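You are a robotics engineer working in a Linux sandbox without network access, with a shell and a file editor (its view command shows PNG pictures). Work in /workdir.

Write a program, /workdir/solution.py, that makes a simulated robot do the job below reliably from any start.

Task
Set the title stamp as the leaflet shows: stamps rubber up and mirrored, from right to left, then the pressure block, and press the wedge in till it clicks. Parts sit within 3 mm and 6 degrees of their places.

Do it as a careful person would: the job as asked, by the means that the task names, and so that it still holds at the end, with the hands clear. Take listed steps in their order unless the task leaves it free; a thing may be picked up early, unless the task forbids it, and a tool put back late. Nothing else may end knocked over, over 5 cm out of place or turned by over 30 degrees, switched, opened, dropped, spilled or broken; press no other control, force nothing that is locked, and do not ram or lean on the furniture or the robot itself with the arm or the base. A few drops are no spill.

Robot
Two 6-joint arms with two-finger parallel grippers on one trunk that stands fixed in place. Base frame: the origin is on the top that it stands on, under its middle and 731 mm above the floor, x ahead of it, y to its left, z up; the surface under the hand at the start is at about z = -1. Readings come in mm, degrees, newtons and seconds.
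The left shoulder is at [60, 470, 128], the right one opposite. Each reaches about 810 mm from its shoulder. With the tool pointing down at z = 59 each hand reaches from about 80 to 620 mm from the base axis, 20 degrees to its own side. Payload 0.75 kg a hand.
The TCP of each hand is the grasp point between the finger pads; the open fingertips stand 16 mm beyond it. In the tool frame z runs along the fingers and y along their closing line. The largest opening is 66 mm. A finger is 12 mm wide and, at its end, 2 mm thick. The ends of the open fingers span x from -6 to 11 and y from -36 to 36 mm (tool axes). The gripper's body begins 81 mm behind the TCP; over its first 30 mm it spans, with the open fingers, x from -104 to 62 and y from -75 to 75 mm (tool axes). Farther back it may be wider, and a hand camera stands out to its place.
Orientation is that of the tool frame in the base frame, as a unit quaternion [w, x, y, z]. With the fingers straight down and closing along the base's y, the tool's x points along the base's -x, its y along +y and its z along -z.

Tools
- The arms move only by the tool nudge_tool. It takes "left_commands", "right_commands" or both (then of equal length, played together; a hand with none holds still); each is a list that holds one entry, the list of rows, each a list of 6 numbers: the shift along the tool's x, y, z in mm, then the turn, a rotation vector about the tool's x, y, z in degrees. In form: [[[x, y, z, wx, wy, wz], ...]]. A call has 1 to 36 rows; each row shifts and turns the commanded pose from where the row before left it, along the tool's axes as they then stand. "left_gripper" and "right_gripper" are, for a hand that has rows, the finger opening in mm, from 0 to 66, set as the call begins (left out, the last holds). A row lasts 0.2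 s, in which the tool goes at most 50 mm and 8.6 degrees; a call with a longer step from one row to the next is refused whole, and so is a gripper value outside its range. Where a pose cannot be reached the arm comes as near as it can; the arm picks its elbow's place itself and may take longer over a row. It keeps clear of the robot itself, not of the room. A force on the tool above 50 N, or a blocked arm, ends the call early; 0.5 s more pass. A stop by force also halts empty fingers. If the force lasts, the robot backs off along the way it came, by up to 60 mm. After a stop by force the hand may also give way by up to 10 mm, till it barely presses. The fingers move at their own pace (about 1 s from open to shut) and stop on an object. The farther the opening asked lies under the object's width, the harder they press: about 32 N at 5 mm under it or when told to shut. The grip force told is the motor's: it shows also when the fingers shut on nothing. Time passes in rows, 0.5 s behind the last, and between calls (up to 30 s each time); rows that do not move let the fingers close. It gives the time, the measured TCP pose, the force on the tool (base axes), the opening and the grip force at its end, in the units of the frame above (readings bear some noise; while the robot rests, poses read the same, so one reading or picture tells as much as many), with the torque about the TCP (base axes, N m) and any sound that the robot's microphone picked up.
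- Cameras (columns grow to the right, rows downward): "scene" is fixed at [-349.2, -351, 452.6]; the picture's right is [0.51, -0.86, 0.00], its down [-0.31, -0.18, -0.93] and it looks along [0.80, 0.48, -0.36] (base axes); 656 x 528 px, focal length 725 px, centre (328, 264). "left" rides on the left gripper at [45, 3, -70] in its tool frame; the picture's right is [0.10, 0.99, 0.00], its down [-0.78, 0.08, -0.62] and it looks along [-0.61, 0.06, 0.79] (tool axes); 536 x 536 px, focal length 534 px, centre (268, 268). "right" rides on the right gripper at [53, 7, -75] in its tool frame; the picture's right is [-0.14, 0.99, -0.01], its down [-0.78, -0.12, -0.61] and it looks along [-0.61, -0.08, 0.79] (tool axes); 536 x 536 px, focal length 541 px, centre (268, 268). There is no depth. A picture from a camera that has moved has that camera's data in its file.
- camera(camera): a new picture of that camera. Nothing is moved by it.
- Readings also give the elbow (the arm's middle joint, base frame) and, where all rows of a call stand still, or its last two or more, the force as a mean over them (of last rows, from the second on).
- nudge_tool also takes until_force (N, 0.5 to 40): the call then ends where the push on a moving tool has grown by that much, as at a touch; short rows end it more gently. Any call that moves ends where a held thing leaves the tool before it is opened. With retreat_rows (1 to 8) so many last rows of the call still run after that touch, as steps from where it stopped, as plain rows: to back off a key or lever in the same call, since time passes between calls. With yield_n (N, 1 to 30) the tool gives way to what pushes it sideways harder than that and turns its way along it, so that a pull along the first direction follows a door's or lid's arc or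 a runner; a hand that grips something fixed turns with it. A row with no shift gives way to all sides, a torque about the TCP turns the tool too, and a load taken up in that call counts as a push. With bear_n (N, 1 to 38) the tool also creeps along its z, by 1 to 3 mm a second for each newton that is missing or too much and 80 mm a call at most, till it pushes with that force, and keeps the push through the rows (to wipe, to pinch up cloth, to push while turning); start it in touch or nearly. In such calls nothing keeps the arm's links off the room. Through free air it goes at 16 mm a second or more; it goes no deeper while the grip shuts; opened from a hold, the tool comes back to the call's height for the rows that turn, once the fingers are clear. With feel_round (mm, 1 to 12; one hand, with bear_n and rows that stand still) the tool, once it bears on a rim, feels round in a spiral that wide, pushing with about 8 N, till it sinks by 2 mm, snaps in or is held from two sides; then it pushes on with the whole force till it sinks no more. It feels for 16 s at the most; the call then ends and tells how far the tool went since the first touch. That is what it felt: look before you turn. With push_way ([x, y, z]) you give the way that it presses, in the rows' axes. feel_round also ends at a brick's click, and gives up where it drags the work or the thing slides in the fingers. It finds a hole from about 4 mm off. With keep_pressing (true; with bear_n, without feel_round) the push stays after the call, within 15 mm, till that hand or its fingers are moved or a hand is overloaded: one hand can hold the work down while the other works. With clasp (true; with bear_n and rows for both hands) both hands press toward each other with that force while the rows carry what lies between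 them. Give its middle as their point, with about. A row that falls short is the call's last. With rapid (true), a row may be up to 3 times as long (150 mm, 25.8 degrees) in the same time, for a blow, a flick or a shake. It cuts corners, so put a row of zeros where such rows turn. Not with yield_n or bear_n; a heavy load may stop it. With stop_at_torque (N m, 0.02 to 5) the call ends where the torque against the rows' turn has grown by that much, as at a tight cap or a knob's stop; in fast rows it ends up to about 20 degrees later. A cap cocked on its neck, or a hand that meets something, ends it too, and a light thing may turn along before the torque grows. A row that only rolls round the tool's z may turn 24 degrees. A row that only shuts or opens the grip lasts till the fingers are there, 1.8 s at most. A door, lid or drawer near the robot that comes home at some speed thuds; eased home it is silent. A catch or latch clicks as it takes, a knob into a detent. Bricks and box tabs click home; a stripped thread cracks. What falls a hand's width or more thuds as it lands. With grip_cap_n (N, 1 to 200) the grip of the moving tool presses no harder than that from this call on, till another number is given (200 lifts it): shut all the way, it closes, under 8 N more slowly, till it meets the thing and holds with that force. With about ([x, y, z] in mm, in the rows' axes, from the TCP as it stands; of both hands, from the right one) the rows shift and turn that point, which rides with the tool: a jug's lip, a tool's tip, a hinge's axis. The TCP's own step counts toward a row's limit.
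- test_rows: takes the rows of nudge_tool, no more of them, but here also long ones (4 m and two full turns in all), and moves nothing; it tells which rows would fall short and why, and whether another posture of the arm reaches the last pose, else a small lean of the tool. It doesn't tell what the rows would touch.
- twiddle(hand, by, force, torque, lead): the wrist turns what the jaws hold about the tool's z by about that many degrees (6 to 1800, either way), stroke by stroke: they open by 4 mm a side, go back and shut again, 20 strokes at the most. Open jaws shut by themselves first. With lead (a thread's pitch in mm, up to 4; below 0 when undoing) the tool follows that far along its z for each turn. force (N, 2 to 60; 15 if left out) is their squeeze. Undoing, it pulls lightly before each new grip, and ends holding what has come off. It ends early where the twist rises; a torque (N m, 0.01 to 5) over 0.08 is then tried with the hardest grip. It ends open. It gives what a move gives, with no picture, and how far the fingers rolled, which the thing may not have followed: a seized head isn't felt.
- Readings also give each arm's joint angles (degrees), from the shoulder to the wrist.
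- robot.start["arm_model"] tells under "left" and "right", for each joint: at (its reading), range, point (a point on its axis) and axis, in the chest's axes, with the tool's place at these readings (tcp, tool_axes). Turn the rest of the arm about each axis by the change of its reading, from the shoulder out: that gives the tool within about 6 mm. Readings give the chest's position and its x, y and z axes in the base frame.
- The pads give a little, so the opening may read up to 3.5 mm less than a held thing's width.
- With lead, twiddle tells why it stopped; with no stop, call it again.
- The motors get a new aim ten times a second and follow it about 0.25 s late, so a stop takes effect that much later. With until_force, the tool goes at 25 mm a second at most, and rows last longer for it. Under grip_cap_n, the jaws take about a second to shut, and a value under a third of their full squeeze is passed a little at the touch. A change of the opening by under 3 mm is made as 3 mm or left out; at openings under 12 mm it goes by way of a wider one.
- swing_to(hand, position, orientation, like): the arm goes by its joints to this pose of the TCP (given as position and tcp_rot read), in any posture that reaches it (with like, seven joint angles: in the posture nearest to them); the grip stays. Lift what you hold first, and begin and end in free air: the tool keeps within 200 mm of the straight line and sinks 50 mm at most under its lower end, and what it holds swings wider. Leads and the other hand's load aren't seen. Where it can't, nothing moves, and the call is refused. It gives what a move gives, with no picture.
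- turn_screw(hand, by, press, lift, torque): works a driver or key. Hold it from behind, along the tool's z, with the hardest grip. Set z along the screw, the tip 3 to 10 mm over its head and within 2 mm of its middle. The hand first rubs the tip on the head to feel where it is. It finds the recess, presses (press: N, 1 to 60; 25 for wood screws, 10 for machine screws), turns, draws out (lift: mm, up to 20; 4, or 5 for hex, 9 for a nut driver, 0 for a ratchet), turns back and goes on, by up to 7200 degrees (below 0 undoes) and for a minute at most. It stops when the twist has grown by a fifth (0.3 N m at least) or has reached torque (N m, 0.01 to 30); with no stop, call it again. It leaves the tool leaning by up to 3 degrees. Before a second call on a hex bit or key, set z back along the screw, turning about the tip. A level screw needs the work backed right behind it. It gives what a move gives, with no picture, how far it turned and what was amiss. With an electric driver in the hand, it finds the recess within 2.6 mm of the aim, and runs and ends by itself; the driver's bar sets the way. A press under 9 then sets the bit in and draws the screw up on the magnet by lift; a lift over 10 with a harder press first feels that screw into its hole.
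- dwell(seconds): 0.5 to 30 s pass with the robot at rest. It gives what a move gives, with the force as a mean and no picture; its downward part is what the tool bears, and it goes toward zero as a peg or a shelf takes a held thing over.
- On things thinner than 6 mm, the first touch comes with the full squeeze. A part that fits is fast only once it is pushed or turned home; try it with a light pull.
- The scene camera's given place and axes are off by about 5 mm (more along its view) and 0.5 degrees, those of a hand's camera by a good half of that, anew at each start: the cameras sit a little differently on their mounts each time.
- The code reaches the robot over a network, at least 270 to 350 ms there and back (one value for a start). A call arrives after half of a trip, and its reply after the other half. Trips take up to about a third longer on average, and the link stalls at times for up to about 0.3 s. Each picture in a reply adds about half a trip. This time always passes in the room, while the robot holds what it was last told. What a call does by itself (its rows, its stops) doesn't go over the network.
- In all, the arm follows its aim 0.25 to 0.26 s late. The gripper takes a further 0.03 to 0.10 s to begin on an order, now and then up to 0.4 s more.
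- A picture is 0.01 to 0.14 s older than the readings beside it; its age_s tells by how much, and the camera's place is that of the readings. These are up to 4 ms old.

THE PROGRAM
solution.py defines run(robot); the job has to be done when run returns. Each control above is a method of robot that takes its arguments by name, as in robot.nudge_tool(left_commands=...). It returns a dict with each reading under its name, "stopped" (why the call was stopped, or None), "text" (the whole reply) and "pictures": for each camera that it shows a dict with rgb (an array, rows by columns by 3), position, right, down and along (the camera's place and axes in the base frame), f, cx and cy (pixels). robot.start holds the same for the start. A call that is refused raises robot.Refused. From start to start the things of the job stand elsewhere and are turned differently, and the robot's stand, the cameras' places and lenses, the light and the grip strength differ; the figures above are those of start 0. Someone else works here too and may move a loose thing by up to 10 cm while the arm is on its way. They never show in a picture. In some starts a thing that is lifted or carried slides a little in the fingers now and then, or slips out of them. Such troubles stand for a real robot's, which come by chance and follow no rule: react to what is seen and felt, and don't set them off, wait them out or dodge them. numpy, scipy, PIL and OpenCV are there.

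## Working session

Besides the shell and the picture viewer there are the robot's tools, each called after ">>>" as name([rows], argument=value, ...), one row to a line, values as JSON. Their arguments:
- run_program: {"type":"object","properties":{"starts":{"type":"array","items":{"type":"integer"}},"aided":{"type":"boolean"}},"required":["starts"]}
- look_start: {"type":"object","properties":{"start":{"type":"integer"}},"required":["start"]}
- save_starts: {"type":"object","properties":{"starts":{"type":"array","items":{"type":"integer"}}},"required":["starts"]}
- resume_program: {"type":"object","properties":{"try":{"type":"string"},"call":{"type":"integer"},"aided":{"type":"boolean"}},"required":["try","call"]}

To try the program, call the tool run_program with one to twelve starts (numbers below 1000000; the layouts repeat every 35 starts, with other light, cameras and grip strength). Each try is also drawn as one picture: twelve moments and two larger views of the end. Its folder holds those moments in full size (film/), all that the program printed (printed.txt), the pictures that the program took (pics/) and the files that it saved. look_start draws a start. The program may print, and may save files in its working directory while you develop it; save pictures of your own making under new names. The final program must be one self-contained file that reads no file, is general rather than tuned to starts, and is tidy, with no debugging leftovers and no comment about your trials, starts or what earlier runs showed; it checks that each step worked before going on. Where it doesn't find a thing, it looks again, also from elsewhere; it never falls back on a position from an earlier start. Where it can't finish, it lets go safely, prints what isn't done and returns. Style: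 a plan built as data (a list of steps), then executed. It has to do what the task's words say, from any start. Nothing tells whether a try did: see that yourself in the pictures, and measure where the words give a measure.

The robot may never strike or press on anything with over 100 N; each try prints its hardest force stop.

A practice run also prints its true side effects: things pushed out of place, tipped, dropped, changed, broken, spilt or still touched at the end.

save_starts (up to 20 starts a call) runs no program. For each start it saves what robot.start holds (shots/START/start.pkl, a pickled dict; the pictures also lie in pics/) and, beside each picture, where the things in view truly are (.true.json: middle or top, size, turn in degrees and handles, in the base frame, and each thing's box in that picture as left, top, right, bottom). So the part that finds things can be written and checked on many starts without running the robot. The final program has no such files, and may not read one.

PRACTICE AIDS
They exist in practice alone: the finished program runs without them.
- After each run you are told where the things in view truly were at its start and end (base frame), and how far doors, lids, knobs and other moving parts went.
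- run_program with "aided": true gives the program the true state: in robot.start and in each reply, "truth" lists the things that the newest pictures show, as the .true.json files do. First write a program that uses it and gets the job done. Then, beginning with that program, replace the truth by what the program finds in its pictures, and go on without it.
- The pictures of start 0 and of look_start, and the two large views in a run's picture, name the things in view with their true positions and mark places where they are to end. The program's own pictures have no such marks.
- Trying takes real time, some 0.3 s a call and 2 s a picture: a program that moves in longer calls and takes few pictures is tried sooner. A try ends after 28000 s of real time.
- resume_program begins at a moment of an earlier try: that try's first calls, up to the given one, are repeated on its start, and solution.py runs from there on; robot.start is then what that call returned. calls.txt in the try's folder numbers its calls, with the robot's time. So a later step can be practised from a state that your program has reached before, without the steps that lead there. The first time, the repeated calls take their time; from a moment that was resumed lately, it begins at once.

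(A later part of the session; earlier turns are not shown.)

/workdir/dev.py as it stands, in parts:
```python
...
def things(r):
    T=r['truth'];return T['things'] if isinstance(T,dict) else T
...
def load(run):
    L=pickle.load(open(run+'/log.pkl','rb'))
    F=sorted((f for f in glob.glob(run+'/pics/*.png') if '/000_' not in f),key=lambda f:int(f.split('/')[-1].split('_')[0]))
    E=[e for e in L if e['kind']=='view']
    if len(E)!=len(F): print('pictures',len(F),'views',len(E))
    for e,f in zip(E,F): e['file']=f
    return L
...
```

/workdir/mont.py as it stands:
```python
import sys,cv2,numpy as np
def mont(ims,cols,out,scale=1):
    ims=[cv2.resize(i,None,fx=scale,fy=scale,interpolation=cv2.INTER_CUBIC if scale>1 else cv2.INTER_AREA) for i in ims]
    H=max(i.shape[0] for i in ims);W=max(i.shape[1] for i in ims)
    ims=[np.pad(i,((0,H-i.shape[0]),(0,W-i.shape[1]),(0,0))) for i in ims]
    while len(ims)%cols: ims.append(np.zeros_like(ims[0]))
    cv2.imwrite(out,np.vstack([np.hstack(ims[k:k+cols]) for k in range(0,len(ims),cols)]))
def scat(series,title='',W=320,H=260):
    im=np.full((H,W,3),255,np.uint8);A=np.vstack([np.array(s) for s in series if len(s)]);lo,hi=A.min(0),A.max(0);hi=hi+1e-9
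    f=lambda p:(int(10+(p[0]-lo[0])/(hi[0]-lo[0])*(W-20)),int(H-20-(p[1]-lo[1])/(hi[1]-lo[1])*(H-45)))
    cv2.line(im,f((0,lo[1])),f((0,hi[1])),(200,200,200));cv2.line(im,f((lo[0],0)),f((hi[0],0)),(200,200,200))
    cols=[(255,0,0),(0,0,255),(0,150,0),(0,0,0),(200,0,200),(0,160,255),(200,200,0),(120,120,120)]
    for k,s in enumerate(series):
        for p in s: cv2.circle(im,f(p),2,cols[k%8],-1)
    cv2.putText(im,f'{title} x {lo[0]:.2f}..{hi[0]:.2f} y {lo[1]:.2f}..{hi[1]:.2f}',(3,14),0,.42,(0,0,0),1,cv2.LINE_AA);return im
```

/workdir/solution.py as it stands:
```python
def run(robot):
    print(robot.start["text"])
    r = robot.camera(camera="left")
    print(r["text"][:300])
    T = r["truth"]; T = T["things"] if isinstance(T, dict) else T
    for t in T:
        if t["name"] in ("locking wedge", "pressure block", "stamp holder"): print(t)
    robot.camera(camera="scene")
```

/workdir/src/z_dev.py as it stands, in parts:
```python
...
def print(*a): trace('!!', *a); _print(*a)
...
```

>>> resume_program(try="031_start967273", call=412, aided=true)

```text
start 967273: the program ran to its end; ended at 892 s after 2 calls; force stops 1, the hardest at 50 N; side effects: title wedge is still touched; picture: runs/033_start967273/film.png
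truly, at the start (base frame, mm): letter stamp middle [266.0, 223.0, 23.0], turned -10.0 degrees; letter stamp middle [272.0, -293.0, 23.0], turned 68.0 degrees; letter stamp middle [245.0, 116.0, 23.0], turned 144.0 degrees; letter stamp middle [379.0, -308.0, 23.0], turned -88.0 degrees; letter stamp middle [225.0, 329.0, 23.0], turned -79.0 degrees; heart stamp middle [193.0, -193.0, 23.0], turned -153.0 degrees; letter stamp middle [294.0, 160.0, 23.0], turned 4.0 degrees; letter stamp middle [232.0, -344.0, 23.0], turned 177.0 degrees; star stamp middle [342.0, 104.0, 23.0], turned -58.0 degrees; letter stamp middle [378.0, -178.0, 23.0], turned 68.0 degrees; letter stamp middle [194.0, 196.0, 23.0], turned -132.0 degrees; pressure block middle [409.0, -15.0, 21.0], turned 160.0 degrees; locking wedge middle [384.0, -82.0, 13.0], turned -157.0 degrees; spare peg middle [360.0, -253.0, 23.0], turned -91.0 degrees; stamp holder middle [265.0, -28.0, 19.0], turned -78.0 degrees; setting board middle [295.0, -21.0, 4.0], turned -78.0 degrees
truly, at the end (base frame, mm): letter stamp middle [254.0, 29.0, 33.0], turned -78.0 degrees; letter stamp middle [284.0, -111.0, 33.0], turned 102.0 degrees; letter stamp middle [280.0, -94.0, 33.0], turned 102.0 degrees; letter stamp middle [276.0, -76.0, 33.0], turned -78.0 degrees; letter stamp middle [272.0, -59.0, 33.0], turned 102.0 degrees; heart stamp middle [268.0, -41.0, 33.0], turned -78.0 degrees; letter stamp middle [264.0, -24.0, 33.0], turned -78.0 degrees; letter stamp middle [260.0, -6.0, 33.0], turned -78.0 degrees; star stamp middle [257.0, 12.0, 33.0], turned -78.0 degrees; letter stamp middle [287.0, -129.0, 33.0], turned -78.0 degrees; letter stamp middle [250.0, 47.0, 33.0], turned -78.0 degrees; pressure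 block middle [246.0, 62.0, 31.0], turned -78.0 degrees; locking wedge middle [244.0, 74.0, 35.0], turned -78.0 degrees; stamp holder middle [266.0, -28.0, 19.0], turned -78.0 degrees; setting board middle [295.0, -21.0, 4.0], turned -78.0 degrees; spare peg middle [178.0, 260.0, 23.0], turned -86.0 degrees
time: 890.9
left_position: [235.7, 69.1, 66.4]
left_tcp_rot: [0.016, 0.995, 0.096, -0.002]
left_contact_force: [-0.3, 1.7, 6.0]
left_ft_torque: [-0.05, -0.06, 0.05]
left_finger_gap: 0.6
left_finger_force: 2.3
left_joint angles: [66.0, 20.0, 0.0, 94.3, 0.8, 64.0, -103.4]
left_elbow: [124.1, 325.1, 390.1]
right_position: [260.7, -399.9, 229.0]
right_tcp_rot: [-0.003, 0.001, 1.0, 0.009]
right_contact_force: [-0.4, -1.1, 0.2]
right_ft_torque: [0.06, -0.02, 0.0]
right_finger_gap: 28.8
right_finger_force: 0.1
right_joint angles: [18.3, -27.8, 0.0, 116.4, 1.0, 91.4, 18.3]
right_elbow: [-22.8, -496.9, 421.1]
left joints allow a turn about the tool's z of: [70.0, -270.0]
chest position: [0.0, -0.0, 128.1]
chest axes: [[1.0, 0.0, 0.0001], [0.0, 1.0, 0.0], [-0.0001, 0.0, 1.0]]
stops so far: 1, the hardest at 50 N
stopped in row 3 (left hand): the force on the tool passed its limit at 50 N (the readings are from after the stop); the commanded pose is now the measured one
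taken
{'name': 'pressure block', 'centre': [246.0, 62.0, 31.0], 'size': [14.0, 18.0, 26.0], 'yaw': -78.0, 'tilt': 0, 'foot_top_z': [18.0, 44.0]}
{'name': 'locking wedge', 'centre': [244.0, 74.0, 34.0], 'size': [10.0, 18.0, 32.0], 'yaw': -78.0, 'tilt': 177, 'foot_top_z': [18.0, 51.0]}
{'name': 'stamp holder', 'centre': [266.0, -28.0, 19.0], 'size': [239.0, 35.0, 22.0], 'yaw': -78.0, 'tilt': 0, 'foot_top_z': [8.0, 30.0]}
```

>>> resume_program(try="031_start967273", call=405, aided=true)

```text
start 967273: the program ran to its end; ended at 882 s after 2 calls; force stops 0; side effects: title wedge is still touched; picture: runs/034_start967273/film.png
truly, at the start (base frame, mm): letter stamp middle [266.0, 223.0, 23.0], turned -10.0 degrees; letter stamp middle [272.0, -293.0, 23.0], turned 68.0 degrees; letter stamp middle [245.0, 116.0, 23.0], turned 144.0 degrees; letter stamp middle [379.0, -308.0, 23.0], turned -88.0 degrees; letter stamp middle [225.0, 329.0, 23.0], turned -79.0 degrees; heart stamp middle [193.0, -193.0, 23.0], turned -153.0 degrees; letter stamp middle [294.0, 160.0, 23.0], turned 4.0 degrees; letter stamp middle [232.0, -344.0, 23.0], turned 177.0 degrees; star stamp middle [342.0, 104.0, 23.0], turned -58.0 degrees; letter stamp middle [378.0, -178.0, 23.0], turned 68.0 degrees; letter stamp middle [194.0, 196.0, 23.0], turned -132.0 degrees; pressure block middle [409.0, -15.0, 21.0], turned 160.0 degrees; locking wedge middle [384.0, -82.0, 13.0], turned -157.0 degrees; spare peg middle [360.0, -253.0, 23.0], turned -91.0 degrees; stamp holder middle [265.0, -28.0, 19.0], turned -78.0 degrees; setting board middle [295.0, -21.0, 4.0], turned -78.0 degrees
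truly, at the end (base frame, mm): letter stamp middle [253.0, 30.0, 33.0], turned -78.0 degrees; letter stamp middle [283.0, -111.0, 33.0], turned 102.0 degrees; letter stamp middle [280.0, -93.0, 33.0], turned 102.0 degrees; letter stamp middle [276.0, -76.0, 33.0], turned -78.0 degrees; letter stamp middle [272.0, -58.0, 33.0], turned 102.0 degrees; heart stamp middle [268.0, -41.0, 33.0], turned -78.0 degrees; letter stamp middle [264.0, -23.0, 33.0], turned -78.0 degrees; letter stamp middle [260.0, -5.0, 33.0], turned -78.0 degrees; star stamp middle [257.0, 12.0, 33.0], turned -78.0 degrees; letter stamp middle [287.0, -129.0, 33.0], turned -78.0 degrees; letter stamp middle [250.0, 48.0, 33.0], turned -78.0 degrees; pressure block middle [246.0, 63.0, 31.0], turned -78.0 degrees; locking wedge middle [244.0, 75.0, 34.0], turned -78.0 degrees; stamp holder middle [266.0, -28.0, 19.0], turned -78.0 degrees; setting board middle [295.0, -21.0, 4.0], turned -78.0 degrees; spare peg middle [178.0, 260.0, 23.0], turned -86.0 degrees
time: 880.4
left_position: [235.6, 68.8, 65.8]
left_tcp_rot: [0.016, 0.995, 0.096, -0.002]
left_contact_force: [0.8, -1.5, 27.0]
left_ft_torque: [-0.04, -0.18, 0.04]
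left_finger_gap: 0.0
left_finger_force: 24.3
left_joint angles: [66.0, 20.1, 0.0, 94.3, 0.9, 64.0, -103.4]
left_elbow: [125.1, 325.1, 389.1]
right_position: [260.7, -399.9, 229.0]
right_tcp_rot: [-0.003, 0.0, 1.0, 0.009]
right_contact_force: [2.3, 0.3, 1.2]
right_ft_torque: [0.09, -0.12, -0.01]
right_finger_gap: 28.8
right_finger_force: 0.1
right_joint angles: [18.3, -27.8, 0.0, 116.4, 1.0, 91.4, 18.3]
right_elbow: [-22.8, -496.9, 421.1]
left joints allow a turn about the tool's z of: [70.0, -270.0]
chest position: [0.0, -0.0, 128.1]
chest axes: [[1.0, 0.0, 0.0002], [0.0, 1.0, 0.0001], [-0.0002, -0.0001, 1.0]]
taken
{'name': 'pressure block', 'centre': [246.0, 63.0, 31.0], 'size': [14.0, 18.0, 26.0], 'yaw': -78.0, 'tilt': 0, 'foot_top_z': [18.0, 44.0]}
{'name': 'locking wedge', 'centre': [244.0, 75.0, 34.0], 'size': [10.0, 18.0, 32.0], 'yaw': -78.0, 'tilt': 180, 'foot_top_z': [18.0, 50.0]}
{'name': 'stamp holder', 'centre': [266.0, -28.0, 19.0], 'size': [239.0, 35.0, 22.0], 'yaw': -78.0, 'tilt': 0, 'foot_top_z': [8.0, 30.0]}
```

>>> resume_program(try="031_start967273", call=390, aided=true)

```text
start 967273: the program ran to its end; ended at 854 s after 2 calls; force stops 0; side effects: none; picture: runs/035_start967273/film.png
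truly, at the start (base frame, mm): letter stamp middle [266.0, 223.0, 23.0], turned -10.0 degrees; letter stamp middle [272.0, -293.0, 23.0], turned 68.0 degrees; letter stamp middle [245.0, 116.0, 23.0], turned 144.0 degrees; letter stamp middle [379.0, -308.0, 23.0], turned -88.0 degrees; letter stamp middle [225.0, 329.0, 23.0], turned -79.0 degrees; heart stamp middle [193.0, -193.0, 23.0], turned -153.0 degrees; letter stamp middle [294.0, 160.0, 23.0], turned 4.0 degrees; letter stamp middle [232.0, -344.0, 23.0], turned 177.0 degrees; star stamp middle [342.0, 104.0, 23.0], turned -58.0 degrees; letter stamp middle [378.0, -178.0, 23.0], turned 68.0 degrees; letter stamp middle [194.0, 196.0, 23.0], turned -132.0 degrees; pressure block middle [409.0, -15.0, 21.0], turned 160.0 degrees; locking wedge middle [384.0, -82.0, 13.0], turned -157.0 degrees; spare peg middle [360.0, -253.0, 23.0], turned -91.0 degrees; stamp holder middle [265.0, -28.0, 19.0], turned -78.0 degrees; setting board middle [295.0, -21.0, 4.0], turned -78.0 degrees
truly, at the end (base frame, mm): letter stamp middle [253.0, 30.0, 33.0], turned -78.0 degrees; letter stamp middle [283.0, -111.0, 33.0], turned 102.0 degrees; letter stamp middle [280.0, -93.0, 33.0], turned 102.0 degrees; letter stamp middle [276.0, -76.0, 33.0], turned -78.0 degrees; letter stamp middle [272.0, -58.0, 33.0], turned 102.0 degrees; heart stamp middle [268.0, -41.0, 33.0], turned -78.0 degrees; letter stamp middle [264.0, -23.0, 33.0], turned -78.0 degrees; letter stamp middle [260.0, -5.0, 33.0], turned -78.0 degrees; star stamp middle [257.0, 12.0, 33.0], turned -78.0 degrees; letter stamp middle [287.0, -129.0, 33.0], turned -78.0 degrees; letter stamp middle [250.0, 48.0, 33.0], turned -78.0 degrees; pressure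 block middle [246.0, 63.0, 31.0], turned -78.0 degrees; locking wedge middle [243.0, 75.0, 34.0], turned -78.0 degrees; stamp holder middle [266.0, -28.0, 19.0], turned -78.0 degrees; setting board middle [295.0, -21.0, 4.0], turned -78.0 degrees; spare peg middle [178.0, 260.0, 23.0], turned -86.0 degrees
taken
taken
{'name': 'pressure block', 'centre': [246.0, 63.0, 31.0], 'size': [14.0, 18.0, 26.0], 'yaw': -78.0, 'tilt': 0, 'foot_top_z': [18.0, 44.0]}
{'name': 'locking wedge', 'centre': [243.0, 75.0, 34.0], 'size': [10.0, 18.0, 32.0], 'yaw': -78.0, 'tilt': 180, 'foot_top_z': [18.0, 50.0]}
{'name': 'stamp holder', 'centre': [266.0, -28.0, 19.0], 'size': [239.0, 35.0, 22.0], 'yaw': -78.0, 'tilt': 0, 'foot_top_z': [8.0, 30.0]}
```

>>> resume_program(try="031_start967273", call=385, aided=true)

```text
start 967273: the program ran to its end; ended at 844 s after 2 calls; force stops 0; side effects: title wedge is still touched; picture: runs/036_start967273/film.png
truly, at the start (base frame, mm): letter stamp middle [266.0, 223.0, 23.0], turned -10.0 degrees; letter stamp middle [272.0, -293.0, 23.0], turned 68.0 degrees; letter stamp middle [245.0, 116.0, 23.0], turned 144.0 degrees; letter stamp middle [379.0, -308.0, 23.0], turned -88.0 degrees; letter stamp middle [225.0, 329.0, 23.0], turned -79.0 degrees; heart stamp middle [193.0, -193.0, 23.0], turned -153.0 degrees; letter stamp middle [294.0, 160.0, 23.0], turned 4.0 degrees; letter stamp middle [232.0, -344.0, 23.0], turned 177.0 degrees; star stamp middle [342.0, 104.0, 23.0], turned -58.0 degrees; letter stamp middle [378.0, -178.0, 23.0], turned 68.0 degrees; letter stamp middle [194.0, 196.0, 23.0], turned -132.0 degrees; pressure block middle [409.0, -15.0, 21.0], turned 160.0 degrees; locking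 wedge middle [384.0, -82.0, 13.0], turned -157.0 degrees; spare peg middle [360.0, -253.0, 23.0], turned -91.0 degrees; stamp holder middle [265.0, -28.0, 19.0], turned -78.0 degrees; setting board middle [295.0, -21.0, 4.0], turned -78.0 degrees
truly, at the end (base frame, mm): letter stamp middle [253.0, 30.0, 33.0], turned -78.0 degrees; letter stamp middle [283.0, -111.0, 33.0], turned 102.0 degrees; letter stamp middle [280.0, -93.0, 33.0], turned 102.0 degrees; letter stamp middle [275.0, -76.0, 33.0], turned -78.0 degrees; letter stamp middle [272.0, -58.0, 33.0], turned 102.0 degrees; heart stamp middle [268.0, -41.0, 33.0], turned -78.0 degrees; letter stamp middle [264.0, -23.0, 33.0], turned -78.0 degrees; letter stamp middle [260.0, -6.0, 33.0], turned -78.0 degrees; star stamp middle [257.0, 12.0, 33.0], turned -78.0 degrees; letter stamp middle [287.0, -129.0, 33.0], turned -78.0 degrees; letter stamp middle [249.0, 47.0, 33.0], turned -78.0 degrees; pressure block middle [246.0, 63.0, 31.0], turned -78.0 degrees; locking wedge middle [243.0, 74.0, 37.0], turned -78.0 degrees; stamp holder middle [265.0, -28.0, 19.0], turned -78.0 degrees; setting board middle [295.0, -21.0, 4.0], turned -78.0 degrees; spare peg middle [178.0, 260.0, 23.0], turned -86.0 degrees
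time: 842.9
left_position: [239.6, 67.3, 59.0]
left_tcp_rot: [0.017, 0.637, 0.77, -0.012]
left_contact_force: [0.5, -1.3, 2.4]
left_ft_torque: [0.2, 0.04, 0.02]
left_finger_gap: 16.8
left_finger_force: 33.8
left_joint angles: [65.8, 20.7, 0.0, 94.8, 0.4, 62.1, -13.6]
left_elbow: [126.1, 322.1, 388.1]
right_position: [260.7, -399.9, 229.1]
right_tcp_rot: [-0.002, 0.0, 1.0, 0.009]
right_contact_force: [2.3, 0.3, 1.2]
right_ft_torque: [0.09, -0.12, -0.01]
right_finger_gap: 28.8
right_finger_force: 0.1
right_joint angles: [18.3, -27.8, 0.0, 116.4, 1.0, 91.4, 18.3]
right_elbow: [-22.8, -496.9, 421.1]
left joints allow a turn about the tool's z of: [160.0, -190.0]
chest position: [0.0, -0.0, 128.1]
chest axes: [[1.0, 0.0, 0.0], [0.0, 1.0, 0.0], [0.0, 0.0, 1.0]]
taken
{'name': 'pressure block', 'centre': [246.0, 63.0, 31.0], 'size': [14.0, 18.0, 26.0], 'yaw': -78.0, 'tilt': 0, 'foot_top_z': [18.0, 44.0]}
{'name': 'locking wedge', 'centre': [243.0, 74.0, 37.0], 'size': [10.0, 18.0, 32.0], 'yaw': -78.0, 'tilt': 179, 'foot_top_z': [21.0, 53.0]}
{'name': 'stamp holder', 'centre': [265.0, -28.0, 19.0], 'size': [239.0, 35.0, 22.0], 'yaw': -78.0, 'tilt': 0, 'foot_top_z': [8.0, 30.0]}
```

>>> resume_program(try="031_start967273", call=386, aided=true)

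```text
start 967273: the program ran to its end; ended at 846 s after 2 calls; force stops 0; side effects: title wedge is still touched; picture: runs/037_start967273/film.png
truly, at the start (base frame, mm): letter stamp middle [266.0, 223.0, 23.0], turned -10.0 degrees; letter stamp middle [272.0, -293.0, 23.0], turned 68.0 degrees; letter stamp middle [245.0, 116.0, 23.0], turned 144.0 degrees; letter stamp middle [379.0, -308.0, 23.0], turned -88.0 degrees; letter stamp middle [225.0, 329.0, 23.0], turned -79.0 degrees; heart stamp middle [193.0, -193.0, 23.0], turned -153.0 degrees; letter stamp middle [294.0, 160.0, 23.0], turned 4.0 degrees; letter stamp middle [232.0, -344.0, 23.0], turned 177.0 degrees; star stamp middle [342.0, 104.0, 23.0], turned -58.0 degrees; letter stamp middle [378.0, -178.0, 23.0], turned 68.0 degrees; letter stamp middle [194.0, 196.0, 23.0], turned -132.0 degrees; pressure block middle [409.0, -15.0, 21.0], turned 160.0 degrees; locking wedge middle [384.0, -82.0, 13.0], turned -157.0 degrees; spare peg middle [360.0, -253.0, 23.0], turned -91.0 degrees; stamp holder middle [265.0, -28.0, 19.0], turned -78.0 degrees; setting board middle [295.0, -21.0, 4.0], turned -78.0 degrees
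truly, at the end (base frame, mm): letter stamp middle [254.0, 28.0, 33.0], turned -78.0 degrees; letter stamp middle [284.0, -111.0, 33.0], turned 102.0 degrees; letter stamp middle [280.0, -94.0, 33.0], turned 102.0 degrees; letter stamp middle [276.0, -77.0, 33.0], turned -78.0 degrees; letter stamp middle [272.0, -59.0, 33.0], turned 102.0 degrees; heart stamp middle [268.0, -42.0, 33.0], turned -78.0 degrees; letter stamp middle [264.0, -24.0, 33.0], turned -78.0 degrees; letter stamp middle [261.0, -7.0, 33.0], turned -78.0 degrees; star stamp middle [258.0, 11.0, 33.0], turned -78.0 degrees; letter stamp middle [287.0, -129.0, 33.0], turned -78.0 degrees; letter stamp middle [250.0, 45.0, 33.0], turned -78.0 degrees; pressure block middle [247.0, 61.0, 31.0], turned -78.0 degrees; locking wedge middle [244.0, 73.0, 35.0], turned -78.0 degrees; stamp holder middle [265.0, -28.0, 19.0], turned -78.0 degrees; setting board middle [295.0, -21.0, 4.0], turned -78.0 degrees; spare peg middle [178.0, 260.0, 23.0], turned -86.0 degrees
time: 844.8
left_position: [240.8, 65.6, 57.6]
left_tcp_rot: [0.018, 0.638, 0.77, -0.011]
left_contact_force: [-1.9, 3.9, 1.0]
left_ft_torque: [0.21, 0.15, 0.04]
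left_finger_gap: 16.8
left_finger_force: 33.8
left_joint angles: [65.8, 21.2, 0.0, 94.3, 0.3, 62.1, -13.6]
left_elbow: [127.1, 320.1, 386.1]
right_position: [260.7, -399.9, 229.1]
right_tcp_rot: [-0.002, 0.0, 1.0, 0.009]
right_contact_force: [2.3, 0.3, 1.2]
right_ft_torque: [0.09, -0.12, -0.01]
right_finger_gap: 28.8
right_finger_force: 0.1
right_joint angles: [18.3, -27.8, 0.0, 116.4, 1.0, 91.4, 18.3]
right_elbow: [-22.8, -496.9, 421.1]
left joints allow a turn about the tool's z of: [160.0, -180.0]
chest position: [0.0, -0.0, 128.1]
chest axes: [[1.0, 0.0, 0.0], [0.0, 1.0, 0.0], [0.0, 0.0, 1.0]]
taken
{'name': 'pressure block', 'centre': [247.0, 61.0, 31.0], 'size': [14.0, 18.0, 26.0], 'yaw': -78.0, 'tilt': 1, 'foot_top_z': [18.0, 44.0]}
{'name': 'locking wedge', 'centre': [244.0, 73.0, 35.0], 'size': [10.0, 18.0, 32.0], 'yaw': -78.0, 'tilt': 179, 'foot_top_z': [19.0, 51.0]}
{'name': 'stamp holder', 'centre': [265.0, -28.0, 19.0], 'size': [239.0, 35.0, 22.0], 'yaw': -78.0, 'tilt': 0, 'foot_top_z': [8.0, 30.0]}
```

>>> resume_program(try="031_start967273", call=387, aided=true)

```text
start 967273: the program ran to its end; ended at 848 s after 2 calls; force stops 0; side effects: the hand isn't clear of title block; picture: runs/038_start967273/film.png
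truly, at the start (base frame, mm): letter stamp middle [266.0, 223.0, 23.0], turned -10.0 degrees; letter stamp middle [272.0, -293.0, 23.0], turned 68.0 degrees; letter stamp middle [245.0, 116.0, 23.0], turned 144.0 degrees; letter stamp middle [379.0, -308.0, 23.0], turned -88.0 degrees; letter stamp middle [225.0, 329.0, 23.0], turned -79.0 degrees; heart stamp middle [193.0, -193.0, 23.0], turned -153.0 degrees; letter stamp middle [294.0, 160.0, 23.0], turned 4.0 degrees; letter stamp middle [232.0, -344.0, 23.0], turned 177.0 degrees; star stamp middle [342.0, 104.0, 23.0], turned -58.0 degrees; letter stamp middle [378.0, -178.0, 23.0], turned 68.0 degrees; letter stamp middle [194.0, 196.0, 23.0], turned -132.0 degrees; pressure block middle [409.0, -15.0, 21.0], turned 160.0 degrees; locking wedge middle [384.0, -82.0, 13.0], turned -157.0 degrees; spare peg middle [360.0, -253.0, 23.0], turned -91.0 degrees; stamp holder middle [265.0, -28.0, 19.0], turned -78.0 degrees; setting board middle [295.0, -21.0, 4.0], turned -78.0 degrees
truly, at the end (base frame, mm): letter stamp middle [253.0, 30.0, 33.0], turned -78.0 degrees; letter stamp middle [283.0, -111.0, 33.0], turned 102.0 degrees; letter stamp middle [280.0, -93.0, 33.0], turned 102.0 degrees; letter stamp middle [276.0, -76.0, 33.0], turned -78.0 degrees; letter stamp middle [272.0, -58.0, 33.0], turned 102.0 degrees; heart stamp middle [268.0, -41.0, 33.0], turned -78.0 degrees; letter stamp middle [264.0, -23.0, 33.0], turned -78.0 degrees; letter stamp middle [260.0, -5.0, 33.0], turned -78.0 degrees; star stamp middle [257.0, 12.0, 33.0], turned -78.0 degrees; letter stamp middle [287.0, -129.0, 33.0], turned -78.0 degrees; letter stamp middle [250.0, 48.0, 33.0], turned -78.0 degrees; pressure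 block middle [246.0, 63.0, 31.0], turned -78.0 degrees; locking wedge middle [243.0, 75.0, 34.0], turned -78.0 degrees; stamp holder middle [266.0, -28.0, 19.0], turned -78.0 degrees; setting board middle [295.0, -21.0, 4.0], turned -78.0 degrees; spare peg middle [178.0, 260.0, 23.0], turned -86.0 degrees
time: 846.4
left_position: [242.2, 65.1, 57.7]
left_tcp_rot: [0.02, 0.634, 0.773, -0.009]
left_contact_force: [-1.8, 4.3, 0.2]
left_mean force: [-1.83, 4.91, 0.31]
left_ft_torque: [0.04, 0.06, 0.02]
left_finger_gap: 28.8
left_finger_force: 0.1
left_joint angles: [65.9, 21.3, 0.0, 94.2, -0.2, 62.1, -12.9]
left_elbow: [126.9, 320.0, 386.0]
right_position: [260.8, -399.9, 229.1]
right_tcp_rot: [-0.002, 0.0, 1.0, 0.009]
right_contact_force: [2.8, 1.0, 0.8]
right_mean force: [2.97, 1.62, 1.04]
right_ft_torque: [0.12, -0.12, 0.0]
right_finger_gap: 28.8
right_finger_force: 0.1
right_joint angles: [18.3, -27.8, 0.0, 116.4, 1.0, 91.4, 18.3]
right_elbow: [-22.9, -497.1, 421.0]
left joints allow a turn about the tool's z of: [160.0, -180.0]
chest position: [0.0, -0.0, 128.1]
chest axes: [[1.0, 0.0, 0.0], [0.0, 1.0, 0.0], [0.0, 0.0, 1.0]]
taken
{'name': 'pressure block', 'centre': [246.0, 63.0, 31.0], 'size': [14.0, 18.0, 26.0], 'yaw': -78.0, 'tilt': 0, 'foot_top_z': [18.0, 44.0]}
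{'name': 'locking wedge', 'centre': [243.0, 75.0, 34.0], 'size': [10.0, 18.0, 32.0], 'yaw': -78.0, 'tilt': 180, 'foot_top_z': [18.0, 50.0]}
{'name': 'stamp holder', 'centre': [266.0, -28.0, 19.0], 'size': [239.0, 35.0, 22.0], 'yaw': -78.0, 'tilt': 0, 'foot_top_z': [8.0, 30.0]}
```

```bash
cd /workdir; cat > t35.py <<'E'
from dev import *
for run in sorted(glob.glob('runs/0[012]*_start*')):
    try: L=pickle.load(open(run+'/log.pkl','rb'))
    except Exception: continue
    W=[[t for t in things(e) if t['name']=='locking wedge'] for e in L if e.get('kind')=='view' and e.get('truth')]
    W=[w[0] for w in W if w]
    if W: print(run[5:],W[0]['tilt'],W[-1]['tilt'],end='; ')
E
python t35.py
```

```text
009_start14 90 90; 010_start4 90 0; 011_start0 90 0; 011_start1 90 90; 011_start2 90 0; 012_start3 90 90; 013_start14 90 90; 013_start3 90 0; 013_start5 90 0; 013_start6 90 0; 013_start7 90 90; 013_start8 90 0; 015_start3 90 0; 015_start32 90 0; 015_start7 90 0; 015_start9 90 0; 016_start3 0 19; 017_start3 0 0; 018_start13 90 0; 018_start17 90 90; 018_start18 90 0; 018_start19 90 0; 018_start20 90 0; 018_start21 90 0; 019_start17 90 0; 019_start23 90 0; 019_start24 90 0; 019_start25 90 0; 019_start26 90 0; 019_start27 90 90; 019_start28 90 0; 019_start29 90 0; 019_start30 90 0; 019_start31 90 0; 020_start14 90 0; 020_start27 90 0; 020_start35 90 0; 020_start36 90 0; 020_start37 90 0; 020_start49 90 0; 022_start41 90 0; 023_start41 0 0; 024_start41 2 0; 026_start41 0 0; 027_start3 90 90; 027_start8 90 90; 028_start3 90 0; 028_start8 90 0; 
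```

```bash
cd /workdir && cp final_v1.py solution.py; cat src/k_scout.py; sed -n 120,330p src/e_parts.py
```

```text
# ------------------------------------------------------------------ keeping track of the parts

# Where the cameras are aimed to cover the board, and the table round it.
SURVEY = [(side * x, y) for side in (1, -1)
          for x, y in ((60, -40), (190, -40), (320, -40), (320, 100), (190, 100), (60, 100))]
SURROUNDINGS = [(side * x, y) for side in (1, -1)
                for x, y in ((90, -160), (270, -160), (430, -60), (430, 120), (290, 220), (90, 190))]
# The outline score from which a part is worth a closer look, and from which it counts as found.
SEEN, SURE = 0.33, 0.42


class Scout:
    """Looks for parts with the hands' cameras and keeps the room up to date."""

    def __init__(self, hands, room):
        self.hands, self.room = hands, room

    def use(self, hand):
        """Sends the other hand to its rest."""
        for other in self.hands:
            if other is not hand and np.abs(other.q - other.rest)[:3].max() > 3:
                other.travel(other.rest)
        return hand

    def view_of(self, point, distance, slant=0.0, headings=range(0, 360, 15)):
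        """A view of this point by whichever hand has it easier, or None."""
        point = np.array(point, float)
        costs = [hand.view_from(point, distance, slant, headings)[1] for hand in self.hands]
        hand = self.hands[np.argmin(costs)]
        return hand.look() if min(costs) < np.inf and self.use(hand).aim(point, distance, slant, headings) else None

    def views_of(self, point, distance, ways):
        """Slanted views of this point, looking about these ways."""
        views = [self.view_of(point, distance, 38, range(way - 30, way + 31, 15)) for way in ways]
        return [view for view in views if view]

    def forget(self, place):
        self.room.loose = [part for part in self.room.loose if norm(part.place - place) > 14]

    def enter(self, part):
        """Notes a part, in place of whatever was thought to be there."""
        self.forget(part.place)
        self.room.loose.append(part)

    def has_room(self, part):
        """Whether the part can be where it is seen, that is, not inside the holder or the row."""
        core = apply(part.pose, box_corners(part.kind.half - 3))
        return distances(core, HOLDER + [other.box for other in self.room.row]).min() > 0

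    def rests(self, part):
        return abs(level_at(part.place) - part.level) < 1 and self.has_room(part)

    def note_stamps(self, view, level=0.0):
        in_row = hidden_by([part.box for part in self.room.row] + SURFACES)
        for part in standing_stamps(view, level):
            if self.rests(part) and not in_row(view.eye[:3, 3], part.place + GLYPH_HEIGHT * UP):
                self.enter(part)

    def note_others(self, view, kinds, level=0.0):
        """Notes parts of these kinds, however they lie, wherever the view shows something unexplained."""
        known = HOLDER + [LEAFLET_BOX] + [part.box for part in self.room.row + self.room.loose if part.named]
        for seed in odd_places(view, level, known):
            tints = sample(view.tints, view.project(seed + np.pad(FACE_SPOTS[::3], ((0, 0), (0, 1)))))
            fits = [best_outline([view], kind, seed, level) for kind in kinds if kind.likeness(tints).mean() > 0.2]
            for part in fits:
                rivals = [other.score for other in self.room.loose if norm(other.place - part.place) < 20]
                if part.score > max(rivals + [SEEN]) and view.shows(part.corners).all() and self.rests(part):
                    trace("noted", part.kind.name, part.place, part.score)
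                    part.guessed = True
                    self.enter(part)

    def note_on_holder(self, view, kind):
        """Notes where a part of this kind may have fallen on or into the holder."""
        known = [part.box for part in self.room.row + self.room.loose]
        standing = [part.place for part in standing_stamps(view, CHANNEL_FLOOR) if self.has_room(part)]
        for place in standing or places_on_holder(view, kind, known):
            if distances(place, known) > 3:
                self.enter(Part(kind, shift(*place), 0.0, guessed=True))

    def survey(self):
        views = [view for view in (self.view_of((x, y, 0), 300) for x, y in SURVEY) if view]
        for view in views:
            self.note_stamps(view)
        for view in views:
            self.note_others(view, FILLERS)

    def inspect(self, part):
        """Looks closely from three sides at a part known only by its outline, and keeps or drops it."""
        views = self.views_of(part.place, 150, (330, 90, 210))
        level = level_at(part.place)
        self.room.loose.remove(part)
        for view in views:
            self.note_stamps(view, level)
        if not views or any(other.named and norm(other.place - part.place) < 14 for other in self.room.loose):
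            return
        hidden = hidden_by(self.room.obstacles())
        found = best_outline(views, part.kind, part.place, level, hidden)
        if found.score < SURE or not self.rests(found):
            found = tumbled_outline(views, part.kind, part.place, hidden)
        trace("inspected", found.kind.name, found.place, found.pose[:3, 2], found.score)
        if found.score > SURE and self.has_room(found):
            self.enter(found)

    def recall(self, kind):
        """The known parts of this kind, each made sure of."""
        while guesses := [part for part in self.room.loose if part.kind is kind and part.guessed]:
            self.inspect(guesses[0])
        return [part for part in self.room.loose if part.kind is kind]

    def scan(self, place, kinds=(), slant=0.0):
        """Notes the stamps that stand round this place, and parts of these kinds however they lie."""
        view = self.view_of(np.r_[place[:2], 0], 300, slant)
        for level in (0.0, TABLE_LEVEL) if view else ():
            self.note_stamps(view, level)
            self.note_others(view, kinds, level)
        return view

    def find(self, kind, count, near):
        """The parts of this kind; till so many are known, it searches outward from a place."""
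        places = [near] + sorted(SURVEY + SURROUNDINGS, key=lambda place: norm(place - near[:2]))
        for slant, place in itertools.product((0, 25), places):
            view = len(self.recall(kind)) < count and self.scan(place, [kind], slant)
            if view and len(self.recall(kind)) < count:
                self.note_on_holder(view, kind)
        return self.recall(kind)

    def read_title(self):
        for distance, x in itertools.product((260, 320, 220), (135, 185, 85, 235, 35, -35, -135)):
            view = self.view_of(apply(LEAFLET, (x, 50, 0)), distance, 50, range(60, 121, 15))
            title = view and read_leaflet(view)
            if title:
                return title
        raise Trouble("the leaflet cannot be read")
@dataclass(eq=False)
class Part:
    """A part as it was seen. It is named once its glyph has been read, and guessed till seen from close by."""
    kind: Kind
    pose: np.ndarray
    score: float = 1.0
    named: bool = False
    guessed: bool = False

    @property
    def place(self):
        return self.pose[:3, 3]

    @property
    def box(self):
        return self.pose, self.kind.half

    @property
    def corners(self):
        return apply(self.pose, box_corners(self.kind.half))

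    @property
    def level(self):
        return self.corners[:, 2].min()

    @property
    def upright(self):
        return self.pose[2, 2] > 0.8


def holder_wire():
    mark = rectangle(5.1, 2.6, HOLDER_TOP) + [-106.4, -14.2, 0]
    return Wire(ring_edges(rectangle(*HOLDER_HALF, HOLDER_TOP), UP, (0, 1, 1, 0.7))
                + ring_edges(rectangle(*CHANNEL_HALF + 1.5, HOLDER_TOP), UP, (0, 0, 0.4, 0))
                + ring_edges(rectangle(*CHANNEL_HALF, HOLDER_TOP - 1.5), UP, (0, 0, 0.2, 0.4))
                + ring_edges(mark, UP, (0, 3, 3, 3)), piece=20)


HOLDER_WIRE = holder_wire()
```

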